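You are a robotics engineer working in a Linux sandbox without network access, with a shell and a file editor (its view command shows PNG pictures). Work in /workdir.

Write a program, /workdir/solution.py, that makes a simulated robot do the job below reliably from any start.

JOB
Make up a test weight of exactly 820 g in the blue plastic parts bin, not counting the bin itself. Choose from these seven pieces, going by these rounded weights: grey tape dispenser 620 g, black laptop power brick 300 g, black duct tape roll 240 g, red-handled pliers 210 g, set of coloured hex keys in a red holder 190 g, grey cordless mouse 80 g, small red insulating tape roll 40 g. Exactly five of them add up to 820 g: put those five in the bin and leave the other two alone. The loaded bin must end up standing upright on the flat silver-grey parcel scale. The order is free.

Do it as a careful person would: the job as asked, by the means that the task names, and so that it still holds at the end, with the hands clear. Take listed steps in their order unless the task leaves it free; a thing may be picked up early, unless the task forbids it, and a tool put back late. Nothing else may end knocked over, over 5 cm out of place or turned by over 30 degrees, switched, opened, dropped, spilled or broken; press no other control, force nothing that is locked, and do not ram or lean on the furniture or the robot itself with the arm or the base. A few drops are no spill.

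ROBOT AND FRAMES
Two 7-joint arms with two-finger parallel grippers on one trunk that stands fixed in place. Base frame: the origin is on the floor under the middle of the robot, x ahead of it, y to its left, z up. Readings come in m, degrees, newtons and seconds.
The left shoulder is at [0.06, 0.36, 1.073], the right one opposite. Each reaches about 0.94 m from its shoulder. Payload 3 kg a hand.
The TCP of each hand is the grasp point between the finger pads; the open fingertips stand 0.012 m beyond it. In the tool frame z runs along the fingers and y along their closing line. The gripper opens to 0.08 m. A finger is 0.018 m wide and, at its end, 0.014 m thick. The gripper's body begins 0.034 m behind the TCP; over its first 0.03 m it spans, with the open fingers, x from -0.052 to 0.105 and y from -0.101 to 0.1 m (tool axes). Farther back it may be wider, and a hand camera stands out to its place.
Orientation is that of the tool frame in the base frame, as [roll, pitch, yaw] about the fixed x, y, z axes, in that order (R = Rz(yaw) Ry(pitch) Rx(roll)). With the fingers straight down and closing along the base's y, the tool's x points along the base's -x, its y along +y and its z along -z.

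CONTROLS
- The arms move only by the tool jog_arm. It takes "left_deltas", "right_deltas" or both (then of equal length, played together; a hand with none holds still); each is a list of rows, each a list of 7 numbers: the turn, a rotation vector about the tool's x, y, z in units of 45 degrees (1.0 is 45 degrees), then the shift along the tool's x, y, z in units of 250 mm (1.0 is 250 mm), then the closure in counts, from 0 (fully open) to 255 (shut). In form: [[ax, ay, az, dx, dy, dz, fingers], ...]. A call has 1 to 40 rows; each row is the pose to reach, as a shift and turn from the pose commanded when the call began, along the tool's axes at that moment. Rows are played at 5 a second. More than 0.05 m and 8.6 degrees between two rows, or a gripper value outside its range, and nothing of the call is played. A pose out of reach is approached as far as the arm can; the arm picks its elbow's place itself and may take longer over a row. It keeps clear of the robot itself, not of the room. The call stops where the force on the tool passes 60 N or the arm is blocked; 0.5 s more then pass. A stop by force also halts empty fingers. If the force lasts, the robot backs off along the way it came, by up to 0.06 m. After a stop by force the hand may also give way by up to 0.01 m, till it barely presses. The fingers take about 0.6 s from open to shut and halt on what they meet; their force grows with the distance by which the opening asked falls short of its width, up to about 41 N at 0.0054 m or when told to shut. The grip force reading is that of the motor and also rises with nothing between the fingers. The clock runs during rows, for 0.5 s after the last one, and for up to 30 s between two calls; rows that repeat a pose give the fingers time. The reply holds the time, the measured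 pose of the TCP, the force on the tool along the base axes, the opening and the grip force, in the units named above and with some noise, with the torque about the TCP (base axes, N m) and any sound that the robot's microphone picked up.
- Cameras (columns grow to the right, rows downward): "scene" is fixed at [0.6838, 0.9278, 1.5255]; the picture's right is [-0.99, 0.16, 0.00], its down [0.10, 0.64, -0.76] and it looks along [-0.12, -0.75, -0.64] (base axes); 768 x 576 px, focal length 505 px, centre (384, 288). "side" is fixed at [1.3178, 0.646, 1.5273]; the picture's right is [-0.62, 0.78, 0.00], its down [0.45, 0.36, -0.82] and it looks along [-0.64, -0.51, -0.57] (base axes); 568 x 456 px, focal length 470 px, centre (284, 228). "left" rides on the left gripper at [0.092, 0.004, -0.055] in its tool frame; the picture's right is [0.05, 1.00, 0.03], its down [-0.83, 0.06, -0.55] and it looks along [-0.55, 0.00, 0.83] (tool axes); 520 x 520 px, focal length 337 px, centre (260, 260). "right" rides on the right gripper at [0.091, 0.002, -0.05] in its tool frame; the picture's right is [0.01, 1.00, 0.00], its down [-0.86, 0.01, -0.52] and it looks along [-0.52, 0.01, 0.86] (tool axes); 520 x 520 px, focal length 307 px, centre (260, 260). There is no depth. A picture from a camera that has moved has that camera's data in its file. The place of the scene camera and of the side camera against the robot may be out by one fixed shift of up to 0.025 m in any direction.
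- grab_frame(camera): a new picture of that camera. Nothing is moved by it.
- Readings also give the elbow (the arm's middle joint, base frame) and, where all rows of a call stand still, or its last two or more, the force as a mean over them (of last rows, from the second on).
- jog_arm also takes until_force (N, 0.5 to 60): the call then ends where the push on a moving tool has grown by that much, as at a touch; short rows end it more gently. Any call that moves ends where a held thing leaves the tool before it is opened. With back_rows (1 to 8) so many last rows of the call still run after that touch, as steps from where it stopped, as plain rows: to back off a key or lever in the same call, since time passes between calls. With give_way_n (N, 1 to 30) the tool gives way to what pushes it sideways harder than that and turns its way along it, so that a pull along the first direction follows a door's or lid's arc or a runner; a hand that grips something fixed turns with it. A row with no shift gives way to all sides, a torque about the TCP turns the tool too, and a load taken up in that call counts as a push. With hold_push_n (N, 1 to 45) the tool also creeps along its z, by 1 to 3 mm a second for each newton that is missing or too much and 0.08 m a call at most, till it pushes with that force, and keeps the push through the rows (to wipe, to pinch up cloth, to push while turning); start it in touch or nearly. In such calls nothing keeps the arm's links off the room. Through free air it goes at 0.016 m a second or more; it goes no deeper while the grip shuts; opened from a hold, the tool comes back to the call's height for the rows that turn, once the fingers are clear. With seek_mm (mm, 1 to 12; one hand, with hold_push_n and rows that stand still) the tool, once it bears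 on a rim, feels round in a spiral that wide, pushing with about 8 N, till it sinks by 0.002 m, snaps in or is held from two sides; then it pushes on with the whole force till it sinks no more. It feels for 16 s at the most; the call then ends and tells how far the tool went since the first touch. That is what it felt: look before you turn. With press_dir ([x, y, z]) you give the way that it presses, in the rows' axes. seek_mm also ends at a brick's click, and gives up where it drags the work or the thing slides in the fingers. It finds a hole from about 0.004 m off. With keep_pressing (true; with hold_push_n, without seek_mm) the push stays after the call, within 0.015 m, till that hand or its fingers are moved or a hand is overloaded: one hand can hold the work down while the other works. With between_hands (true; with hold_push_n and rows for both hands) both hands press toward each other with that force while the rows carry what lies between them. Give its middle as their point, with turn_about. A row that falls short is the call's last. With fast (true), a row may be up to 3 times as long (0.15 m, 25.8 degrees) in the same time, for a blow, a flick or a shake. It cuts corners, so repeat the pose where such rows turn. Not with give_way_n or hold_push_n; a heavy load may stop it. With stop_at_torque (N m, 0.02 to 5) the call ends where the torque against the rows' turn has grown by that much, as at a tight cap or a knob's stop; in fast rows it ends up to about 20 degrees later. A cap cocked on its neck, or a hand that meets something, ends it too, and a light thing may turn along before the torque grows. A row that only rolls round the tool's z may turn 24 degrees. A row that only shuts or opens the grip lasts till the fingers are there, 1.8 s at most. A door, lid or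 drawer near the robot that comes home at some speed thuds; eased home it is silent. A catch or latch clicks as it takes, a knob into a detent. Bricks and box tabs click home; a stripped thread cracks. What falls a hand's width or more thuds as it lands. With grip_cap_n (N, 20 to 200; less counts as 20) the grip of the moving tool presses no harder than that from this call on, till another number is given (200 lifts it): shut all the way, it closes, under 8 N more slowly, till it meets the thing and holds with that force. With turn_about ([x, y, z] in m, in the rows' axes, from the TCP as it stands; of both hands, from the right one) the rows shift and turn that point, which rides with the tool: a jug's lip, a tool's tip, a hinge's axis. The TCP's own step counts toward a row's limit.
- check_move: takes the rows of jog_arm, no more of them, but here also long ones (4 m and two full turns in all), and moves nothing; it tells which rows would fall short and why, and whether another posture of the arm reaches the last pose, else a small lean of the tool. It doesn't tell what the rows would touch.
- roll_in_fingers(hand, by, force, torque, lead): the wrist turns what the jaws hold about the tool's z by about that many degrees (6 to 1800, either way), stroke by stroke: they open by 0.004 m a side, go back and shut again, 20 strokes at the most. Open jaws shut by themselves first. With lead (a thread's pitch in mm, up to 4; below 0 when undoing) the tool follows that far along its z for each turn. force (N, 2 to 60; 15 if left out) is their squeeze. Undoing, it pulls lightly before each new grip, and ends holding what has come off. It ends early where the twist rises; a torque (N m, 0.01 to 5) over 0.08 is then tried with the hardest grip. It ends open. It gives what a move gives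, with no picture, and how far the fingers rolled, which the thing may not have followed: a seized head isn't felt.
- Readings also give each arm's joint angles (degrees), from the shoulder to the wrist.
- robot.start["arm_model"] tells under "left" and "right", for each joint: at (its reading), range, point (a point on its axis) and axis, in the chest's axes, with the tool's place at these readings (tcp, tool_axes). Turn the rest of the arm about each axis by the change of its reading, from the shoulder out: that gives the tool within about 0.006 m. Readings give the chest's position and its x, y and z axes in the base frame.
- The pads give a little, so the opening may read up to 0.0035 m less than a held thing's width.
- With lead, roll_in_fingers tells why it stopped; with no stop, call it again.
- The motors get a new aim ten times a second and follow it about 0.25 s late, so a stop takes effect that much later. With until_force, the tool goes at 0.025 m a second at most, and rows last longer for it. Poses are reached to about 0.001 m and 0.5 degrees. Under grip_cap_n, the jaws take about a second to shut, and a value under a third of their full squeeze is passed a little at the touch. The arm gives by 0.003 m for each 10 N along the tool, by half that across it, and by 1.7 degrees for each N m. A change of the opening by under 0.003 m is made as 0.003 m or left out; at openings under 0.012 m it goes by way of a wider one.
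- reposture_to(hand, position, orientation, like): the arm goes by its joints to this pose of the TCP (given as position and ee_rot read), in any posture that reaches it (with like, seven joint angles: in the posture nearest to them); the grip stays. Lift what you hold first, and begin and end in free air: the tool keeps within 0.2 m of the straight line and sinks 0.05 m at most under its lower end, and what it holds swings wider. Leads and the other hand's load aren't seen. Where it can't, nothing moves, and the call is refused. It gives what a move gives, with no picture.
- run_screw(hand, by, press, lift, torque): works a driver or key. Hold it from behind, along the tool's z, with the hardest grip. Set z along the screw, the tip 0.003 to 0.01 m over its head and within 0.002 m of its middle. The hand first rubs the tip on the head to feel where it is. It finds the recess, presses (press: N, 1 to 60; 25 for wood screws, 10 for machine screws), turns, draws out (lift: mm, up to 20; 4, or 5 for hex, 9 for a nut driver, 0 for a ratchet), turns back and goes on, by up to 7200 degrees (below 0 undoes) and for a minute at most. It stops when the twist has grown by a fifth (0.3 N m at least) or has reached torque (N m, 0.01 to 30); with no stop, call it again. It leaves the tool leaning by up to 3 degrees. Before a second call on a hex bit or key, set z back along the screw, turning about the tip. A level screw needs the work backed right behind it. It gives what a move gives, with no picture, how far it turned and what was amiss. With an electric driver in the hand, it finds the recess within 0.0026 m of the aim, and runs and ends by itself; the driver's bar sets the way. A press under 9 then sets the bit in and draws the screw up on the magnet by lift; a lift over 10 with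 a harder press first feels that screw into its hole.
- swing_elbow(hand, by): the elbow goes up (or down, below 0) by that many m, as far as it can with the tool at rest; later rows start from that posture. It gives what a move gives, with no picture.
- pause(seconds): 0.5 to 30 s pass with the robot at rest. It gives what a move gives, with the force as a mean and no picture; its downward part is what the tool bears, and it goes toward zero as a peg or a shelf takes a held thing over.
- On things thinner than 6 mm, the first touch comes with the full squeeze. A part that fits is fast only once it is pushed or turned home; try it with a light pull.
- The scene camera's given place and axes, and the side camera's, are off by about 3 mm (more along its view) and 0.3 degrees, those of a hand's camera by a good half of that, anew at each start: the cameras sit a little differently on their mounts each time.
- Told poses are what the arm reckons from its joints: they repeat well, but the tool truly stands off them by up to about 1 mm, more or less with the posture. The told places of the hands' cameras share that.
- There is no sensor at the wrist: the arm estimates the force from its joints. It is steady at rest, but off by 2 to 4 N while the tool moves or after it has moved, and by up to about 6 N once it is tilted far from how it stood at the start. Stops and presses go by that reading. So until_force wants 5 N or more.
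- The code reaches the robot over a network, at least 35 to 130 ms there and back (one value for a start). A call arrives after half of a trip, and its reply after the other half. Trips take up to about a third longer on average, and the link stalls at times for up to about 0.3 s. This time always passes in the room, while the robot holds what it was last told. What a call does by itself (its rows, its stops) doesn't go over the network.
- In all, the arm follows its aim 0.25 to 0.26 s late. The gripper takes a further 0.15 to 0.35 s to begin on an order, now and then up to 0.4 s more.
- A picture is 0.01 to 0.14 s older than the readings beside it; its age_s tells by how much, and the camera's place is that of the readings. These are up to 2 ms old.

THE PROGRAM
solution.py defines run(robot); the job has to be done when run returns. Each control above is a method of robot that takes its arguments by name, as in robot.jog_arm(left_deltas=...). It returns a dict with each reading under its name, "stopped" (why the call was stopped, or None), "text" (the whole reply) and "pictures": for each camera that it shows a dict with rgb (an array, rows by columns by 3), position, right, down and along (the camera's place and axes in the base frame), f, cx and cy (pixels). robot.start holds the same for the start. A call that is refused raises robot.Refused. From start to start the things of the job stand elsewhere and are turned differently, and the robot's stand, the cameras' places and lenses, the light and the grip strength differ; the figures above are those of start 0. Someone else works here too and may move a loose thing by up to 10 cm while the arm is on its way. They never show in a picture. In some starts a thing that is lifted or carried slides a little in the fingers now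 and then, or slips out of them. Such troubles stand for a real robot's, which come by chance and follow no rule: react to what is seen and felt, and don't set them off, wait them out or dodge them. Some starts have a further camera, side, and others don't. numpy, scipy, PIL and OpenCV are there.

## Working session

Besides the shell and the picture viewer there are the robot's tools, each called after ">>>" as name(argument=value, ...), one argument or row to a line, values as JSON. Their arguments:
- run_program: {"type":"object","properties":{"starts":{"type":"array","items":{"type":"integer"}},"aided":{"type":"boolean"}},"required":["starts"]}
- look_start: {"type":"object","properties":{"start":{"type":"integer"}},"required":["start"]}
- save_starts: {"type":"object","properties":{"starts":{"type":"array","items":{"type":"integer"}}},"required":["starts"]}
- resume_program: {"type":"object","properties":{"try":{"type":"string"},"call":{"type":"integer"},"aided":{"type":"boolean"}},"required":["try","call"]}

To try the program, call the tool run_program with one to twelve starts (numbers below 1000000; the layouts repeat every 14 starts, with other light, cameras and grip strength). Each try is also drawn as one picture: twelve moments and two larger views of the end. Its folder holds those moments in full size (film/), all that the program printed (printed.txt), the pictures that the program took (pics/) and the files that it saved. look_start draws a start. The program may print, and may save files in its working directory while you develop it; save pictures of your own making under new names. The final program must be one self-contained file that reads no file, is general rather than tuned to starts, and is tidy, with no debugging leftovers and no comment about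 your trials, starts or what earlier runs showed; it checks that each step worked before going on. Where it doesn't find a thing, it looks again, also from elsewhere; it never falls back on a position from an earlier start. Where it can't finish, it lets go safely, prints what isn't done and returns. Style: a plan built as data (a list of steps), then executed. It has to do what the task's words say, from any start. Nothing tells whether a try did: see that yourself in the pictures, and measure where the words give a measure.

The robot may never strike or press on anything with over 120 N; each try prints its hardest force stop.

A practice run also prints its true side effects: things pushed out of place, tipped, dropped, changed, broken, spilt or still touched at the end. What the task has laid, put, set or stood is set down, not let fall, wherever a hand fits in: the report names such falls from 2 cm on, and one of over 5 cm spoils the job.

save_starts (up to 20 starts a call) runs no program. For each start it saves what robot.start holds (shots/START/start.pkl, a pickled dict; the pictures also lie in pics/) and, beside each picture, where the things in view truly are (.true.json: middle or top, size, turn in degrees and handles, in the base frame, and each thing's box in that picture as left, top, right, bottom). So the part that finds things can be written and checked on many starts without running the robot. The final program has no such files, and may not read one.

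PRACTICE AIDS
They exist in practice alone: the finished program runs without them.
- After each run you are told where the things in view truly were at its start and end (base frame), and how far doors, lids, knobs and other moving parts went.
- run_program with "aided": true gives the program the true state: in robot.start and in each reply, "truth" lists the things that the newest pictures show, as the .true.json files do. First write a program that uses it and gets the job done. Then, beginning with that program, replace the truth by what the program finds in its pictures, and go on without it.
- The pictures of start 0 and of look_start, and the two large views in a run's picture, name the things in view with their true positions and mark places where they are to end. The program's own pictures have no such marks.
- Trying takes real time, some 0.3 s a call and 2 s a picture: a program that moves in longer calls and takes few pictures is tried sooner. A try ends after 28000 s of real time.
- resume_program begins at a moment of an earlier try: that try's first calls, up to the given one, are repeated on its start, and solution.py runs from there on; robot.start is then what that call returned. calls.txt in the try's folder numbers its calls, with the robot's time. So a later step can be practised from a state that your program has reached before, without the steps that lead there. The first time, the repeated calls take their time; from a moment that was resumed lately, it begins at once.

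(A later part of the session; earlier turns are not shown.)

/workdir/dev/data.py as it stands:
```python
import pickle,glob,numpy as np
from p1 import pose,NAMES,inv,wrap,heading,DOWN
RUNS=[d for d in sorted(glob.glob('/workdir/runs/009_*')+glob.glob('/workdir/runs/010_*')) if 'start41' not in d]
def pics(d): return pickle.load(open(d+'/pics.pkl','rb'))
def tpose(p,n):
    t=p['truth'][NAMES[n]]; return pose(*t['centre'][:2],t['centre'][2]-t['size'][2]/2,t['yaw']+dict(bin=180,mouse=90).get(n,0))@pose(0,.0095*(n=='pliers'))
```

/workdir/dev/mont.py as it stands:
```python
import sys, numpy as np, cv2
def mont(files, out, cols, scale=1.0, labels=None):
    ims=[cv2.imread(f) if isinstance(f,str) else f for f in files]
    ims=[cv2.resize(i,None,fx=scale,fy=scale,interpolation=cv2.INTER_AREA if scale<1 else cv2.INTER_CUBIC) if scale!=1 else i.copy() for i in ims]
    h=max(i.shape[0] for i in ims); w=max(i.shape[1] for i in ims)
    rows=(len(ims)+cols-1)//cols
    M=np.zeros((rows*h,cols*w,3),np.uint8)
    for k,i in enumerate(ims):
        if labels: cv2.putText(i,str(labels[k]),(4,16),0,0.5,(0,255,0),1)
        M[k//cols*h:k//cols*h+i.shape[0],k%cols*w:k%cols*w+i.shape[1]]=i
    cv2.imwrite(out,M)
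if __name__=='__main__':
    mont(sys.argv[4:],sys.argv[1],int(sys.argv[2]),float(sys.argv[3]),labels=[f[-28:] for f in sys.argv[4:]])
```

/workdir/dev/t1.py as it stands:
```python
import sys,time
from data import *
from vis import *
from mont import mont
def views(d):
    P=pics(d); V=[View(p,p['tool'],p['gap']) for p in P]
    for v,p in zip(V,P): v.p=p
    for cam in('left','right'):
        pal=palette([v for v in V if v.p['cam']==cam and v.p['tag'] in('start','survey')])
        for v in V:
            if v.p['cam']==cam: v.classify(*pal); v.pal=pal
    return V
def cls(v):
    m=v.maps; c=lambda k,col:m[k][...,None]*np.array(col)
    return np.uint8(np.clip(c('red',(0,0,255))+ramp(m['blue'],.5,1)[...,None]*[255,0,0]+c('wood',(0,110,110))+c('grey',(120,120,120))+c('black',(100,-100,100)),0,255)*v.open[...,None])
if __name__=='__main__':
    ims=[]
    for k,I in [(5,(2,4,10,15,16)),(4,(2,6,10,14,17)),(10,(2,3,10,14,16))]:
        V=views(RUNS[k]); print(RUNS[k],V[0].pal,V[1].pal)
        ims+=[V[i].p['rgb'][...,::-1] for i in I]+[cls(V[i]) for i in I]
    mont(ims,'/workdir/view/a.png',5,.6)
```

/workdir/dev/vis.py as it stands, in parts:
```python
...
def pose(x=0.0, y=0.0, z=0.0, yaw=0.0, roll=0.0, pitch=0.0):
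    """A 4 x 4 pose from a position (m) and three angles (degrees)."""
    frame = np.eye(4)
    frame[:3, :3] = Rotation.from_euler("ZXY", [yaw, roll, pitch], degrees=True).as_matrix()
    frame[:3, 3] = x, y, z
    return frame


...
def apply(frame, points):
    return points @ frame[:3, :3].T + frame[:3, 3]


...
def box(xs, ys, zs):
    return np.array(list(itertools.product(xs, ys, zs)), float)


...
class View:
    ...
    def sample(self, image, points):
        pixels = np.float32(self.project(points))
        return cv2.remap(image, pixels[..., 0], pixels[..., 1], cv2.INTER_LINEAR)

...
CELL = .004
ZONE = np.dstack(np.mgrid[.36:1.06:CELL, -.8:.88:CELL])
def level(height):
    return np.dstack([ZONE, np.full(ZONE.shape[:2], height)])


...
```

```bash
cd /workdir/dev; ls; sed -n 70,175p vis.py
```

```text
c1.py
c2.py
c3.py
data.py
e1.py
e2.py
e3.py
e4.py
e5.py
e6.py
e7.py
e8.py
fit.py
geo.py
lib0.py
mont.py
p1.py
pv.py
t1.py
t2.py
t3.py
t4.py
t5.py
t6.py
tr.py
v1.py
vis.py
    "tape": [("red", rounded(.031, .031, .031, (0, .019))), (None, rounded(.019, .019, .019, [.019]))],
    "keys": [("red", plate) for plate in both_sides(np.vstack([box((-.0525, .0525), (.013, .018), (.004, .024)), box((-.049, .049), (.013, .018), (0, .028))]))]
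            + [("motley", box((-.036, .036), (-.012, .012), [.024]))],
    "pliers": [("grey", np.vstack([box([x], (-y, y), (.004, .012)) for x, y in ((.033, .011), (.07, .0125), (.088, .006))]))]
              + [("red", part) for a, b in zip(HANDLE, HANDLE[1:]) for part in both_sides(handle(a, b))],
    "scale": [("silver", rounded(.085, .11, .015, (.015, .018)))],
    "bin": [("blue", rounded(.075, .1175, .006, (0, .066))), ("blue", box((-.072, .072), (-.1175, -.107), (0, .125))),
            ("blue", box((-.075, -.072), (-.115, .1175), (0, .125))), ("blue", box((.072, .075), (-.115, .1175), (0, .125)))],
}


def finger_parts(gap):
    inner = gap / 2
    tip = box((-.011, .011), (inner - .001, inner + .016), (-.012, .013))
    link = np.vstack([box((-.012, .012), (inner, inner + .017), [-.004]),
                      box((-.012, .012), (inner + .008, inner + .03), (-.02, -.04))])
    return both_sides(tip) + both_sides(link)


# ------------------------------------------------------------------ seeing

class View:
    def __init__(self, picture, tool, gap):
        self.eye = np.array(picture["position"])
        self.axes = np.array([picture[axis] for axis in ("right", "down", "along")])
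        self.focal = picture["f"]
        self.centre = np.array([picture["cx"], picture["cy"]]) - .5
        self.tool, self.gap = tool, gap
        log = np.log(cv2.GaussianBlur(np.float32(picture["rgb"]), (0, 0), .8) + 2)
        self.chroma = log[..., [0, 2]] - log[..., [1]]
        self.light = log[..., 1]
        self.open = np.ones(self.light.shape, np.float32)
        for part in finger_parts(gap) + [box((-.02, .021), (-.1, .1), (-.033, -.05))]:
            cv2.fillConvexPoly(self.open, cv2.convexHull(np.int32(self.project(apply(tool, part)))), 0)

    def project(self, points):
        ray = (points - self.eye) @ self.axes.T
        return self.centre + self.focal * ray[..., :2] / np.maximum(ray[..., 2:], .005)

    def sample(self, image, points):
        pixels = np.float32(self.project(points))
        return cv2.remap(image, pixels[..., 0], pixels[..., 1], cv2.INTER_LINEAR)

    def classify(self, neutral, wood):
        u, v = np.moveaxis(self.chroma - np.float32(neutral), -1, 0)
        wu, wv = map(float, wood - neutral)
        size = float(np.hypot(wu, wv))
        along, across = (u * wu + v * wv) / size ** 2, abs(u * wv - v * wu) / size
        red = ramp(u + .35 * v, wu + .35 * wv + .15, wu + .35 * wv + .45)
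        blue = ramp(v - u, .1, .4)
        woody = ramp(along, .3, .7) * ramp(across - .12 * along, .25, .1) * (1 - red)
        light = self.light - float(np.percentile(self.light[self.open > 0], 70))
        dark = ramp(light, -.7, -1.3)
        plain = ramp(along, .75, .3) * ramp(across, .35, .2) * (1 - red) * ramp(v - u, .5, .25)
        self.wood = woody
        self.maps = dict(red=red, blue=np.maximum(blue, .5 * (1 - woody)), black=np.maximum(plain * ramp(light, -.1, -.6), dark * ramp(along, 1.1, .7) * (1 - red) * (1 - blue)),
                         grey=plain * (1 - .4 * dark), silver=plain * (1 - .6 * dark), motley=1 - .7 * np.maximum(woody, red), wood=woody)
        self.cache = {}

    def contrast(self, colour):
        if colour not in self.cache:
            evidence = (2 * self.maps[colour] - 1) * self.open
            around = cv2.GaussianBlur(evidence, (0, 0), 7) / (cv2.GaussianBlur(self.open, (0, 0), 7) + 1e-3)
            self.cache[colour] = evidence - .7 * around * self.open
        return self.cache[colour]

    def paint(self, shape, frame, border=1):
        outlines = [self.project(apply(frame, points)) for _, points in shape]
        corners = np.vstack(outlines)
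        size = self.open.shape[::-1]
        low = np.clip(corners.min(0) - border, 0, size).astype(int)
        high = np.clip(corners.max(0) + border + 1, 0, size).astype(int)
        labels = np.zeros((high - low)[::-1], np.uint8)
        colours = [None] + sorted({colour for colour, _ in shape if colour})
        if labels.size:
            for (colour, _), outline in zip(shape, outlines):
                cv2.fillConvexPoly(labels, cv2.convexHull(np.int32(16 * (outline - low))), colours.index(colour), shift=4)
        return np.s_[low[1]:high[1], low[0]:high[0]], {colour: labels == k for k, colour in enumerate(colours) if k}

    def score(self, shape, frame):
        window, masks = self.paint(shape, frame)
        return sum(self.contrast(colour)[window][mask].sum() for colour, mask in masks.items())

    def agreement(self, shape, frame):
        window, masks = self.paint(shape, frame, border=24)
        seen = self.open[window] > 0
        rim = np.ones((2 * int(np.clip(.008 * self.focal / np.linalg.norm(frame[:3, 3] - self.eye), 2, 22)) + 1,) * 2)
        marks, pixels = [], 0
        for colour, mask in masks.items():
            inside = mask & seen
            if inside.sum() < 20:
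                return 0.0, 0
            around = (cv2.dilate(np.uint8(mask), rim) > mask) & seen
            marks.append(self.maps[colour][window][inside].mean() - (self.maps[colour][window][around].mean() if around.any() else 1))
            pixels += inside.sum()
        return np.mean(marks), pixels


def palette(views):
    links = []
    for view in views:
        patch = box([.008], view.gap / 2 + np.array([.006, .016]), (-.01, -.018))
        window, masks = view.paint([("grey", side) for side in both_sides(patch)], view.tool)
        links.append(np.dstack([view.chroma, view.light])[window][masks["grey"]])
    links = np.vstack(links)
    neutral = np.median(links[links[:, 2] >= np.median(links[:, 2]), :2], axis=0)
```

```bash
cd /workdir/dev; sed -i 's/red = ramp(u + .35 \* v, wu + .35 \* wv + .15, wu + .35 \* wv + .45)/red = ramp(u + .35 * v - max(wu + .35 * wv, .1), .15, .45)/' vis.py
cat > t7.py <<'EOF'
from t1 import *
def relief(views,ground):
    H=np.zeros(ZONE.shape[:2],np.float32)
    for h in np.arange(.005,.235,.005):
        pts=level(ground+h); seen=np.array([v.sample(v.open,pts) for v in views]); wood=np.array([v.sample(v.wood*v.open,pts) for v in views])
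        H[(seen.sum(0)>1.9)&(wood.sum(0)<.25*seen.sum(0))]=h
    return H
def show(H,V,z0,S):
    pts=level(z0); im=cv2.applyColorMap(np.uint8(np.clip(H/.23,0,1)**.6*255),cv2.COLORMAP_JET); im[H==0]=40
    im=cv2.resize(im,None,fx=1.5,fy=1.5,interpolation=cv2.INTER_NEAREST)
    for t in V[0].p['truth'].values():
        if t['size'][2]<.012 : continue
        P=apply(pose(*t['centre'],t['yaw']),box((-.5,.5),(-.5,.5),[0])*t['size'])[[0,1,3,2]]
        uv=np.int32(((P[:,:2]-ZONE[0,0])/CELL*1.5)[:,::-1]); cv2.polylines(im,[uv],True,(255,255,255))
        if t['size'][2]>.045: cv2.putText(im,'%d'%(t['size'][2]*100),tuple(map(int,uv.mean(0)-[8,-4])),0,.4,(255,255,255))
    return im
if __name__=='__main__':
  ims=[]
  for d in RUNS[:12]:
    V=views(d); S=[v for v in V if 'near' not in v.p['tag']]; z0=tpose(V[0].p,'bin')[2,3]
    ims.append(show(relief(S,z0),V,z0,S))
  mont(ims,'/workdir/view/a.png',3,1,[d[-2:] for d in RUNS])
EOF
time python3 t7.py
```

```text
Traceback (most recent call last):
  File "/workdir/dev/t7.py", line 21, in <module>
    ims.append(show(relief(S,z0),V,z0,S))
               ~~~~^^^^^^^^^^^^^^^^^^^^^
  File "/workdir/dev/t7.py", line 12, in show
    if t['size'][2]<.012 : continue
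       ~^^^^^^^^
KeyError: 'size'

real	0m3.301s
user	0m3.034s
sys	0m0.226s
```

View /workdir/view/a.png

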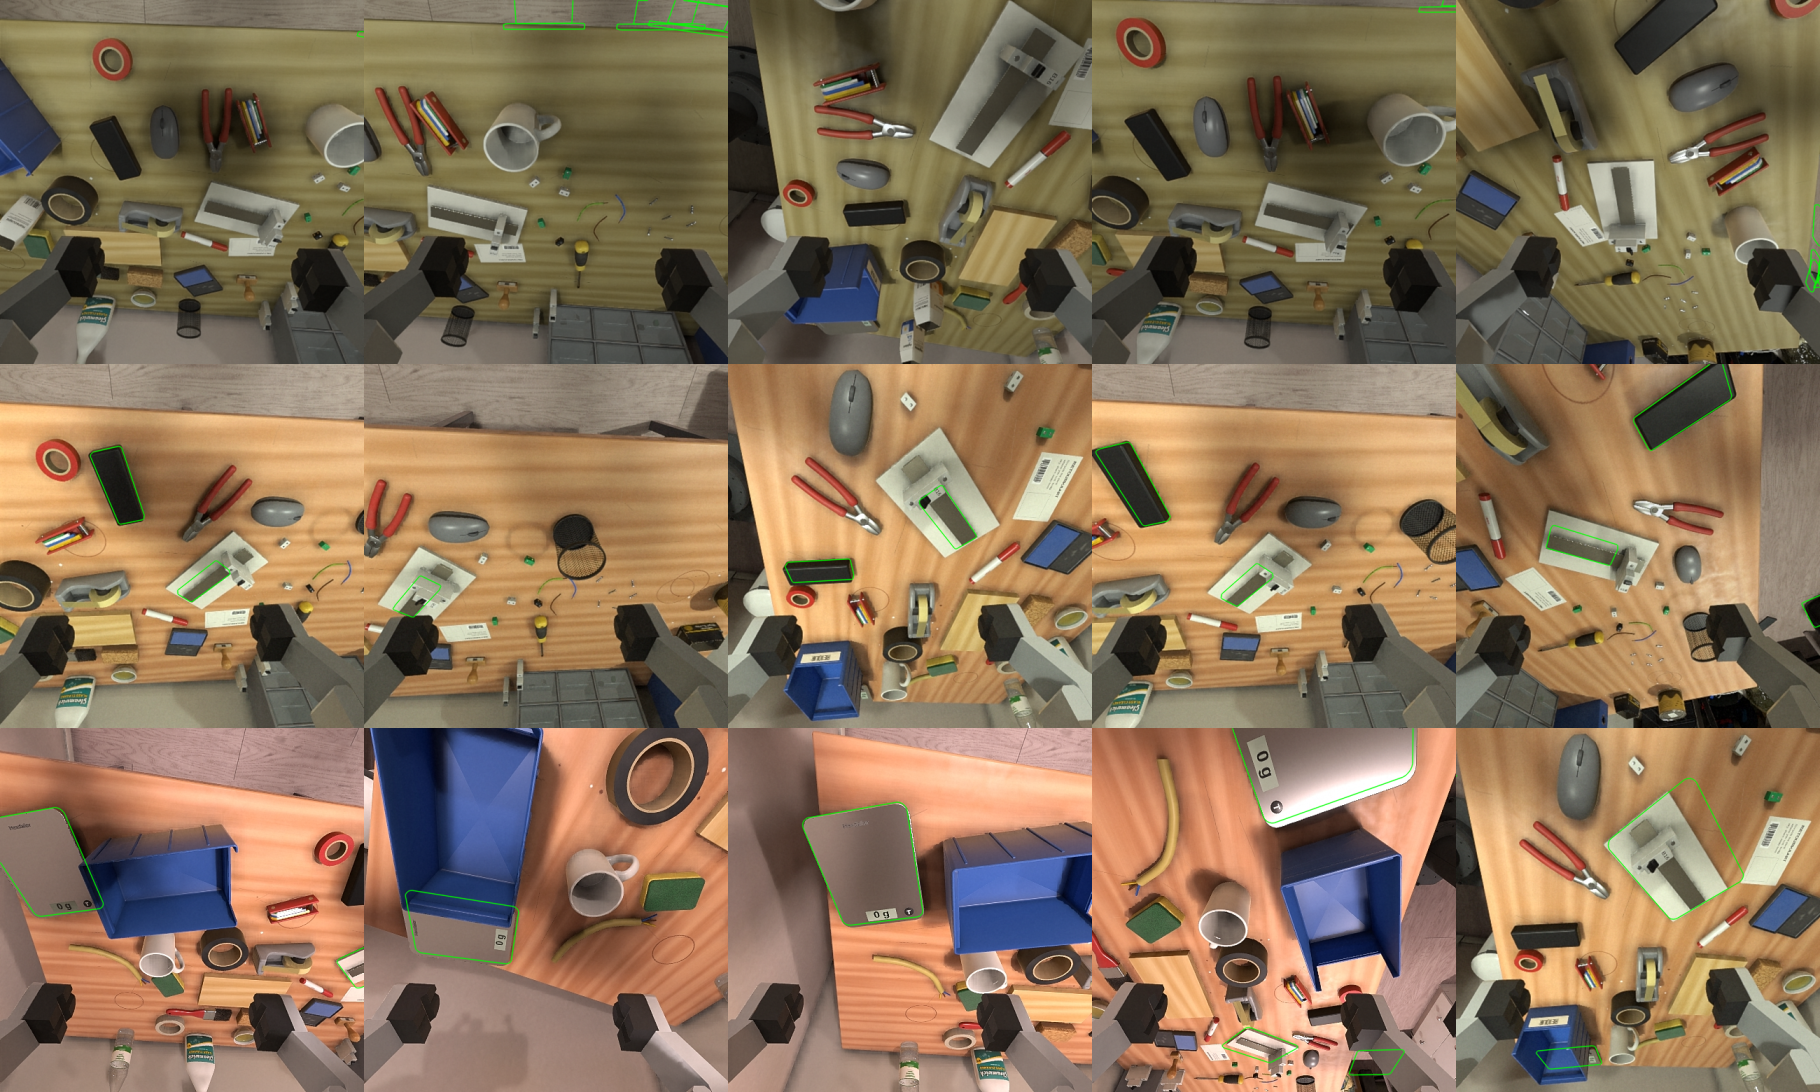

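```bash
cd /workdir/dev; sed -i "s/if t\['size'\]\[2\]<.012 : continue/if 'size' not in t or 'yaw' not in t or t['size'][2]<.012: continue/" t7.py; time python3 t7.py && python3 -c "
import cv2; cv2.imwrite('/workdir/view/a.jpg',cv2.imread('/workdir/view/a.png'),[1,85])"
```

```text
real	0m27.116s
user	0m26.775s
sys	0m0.436s
```

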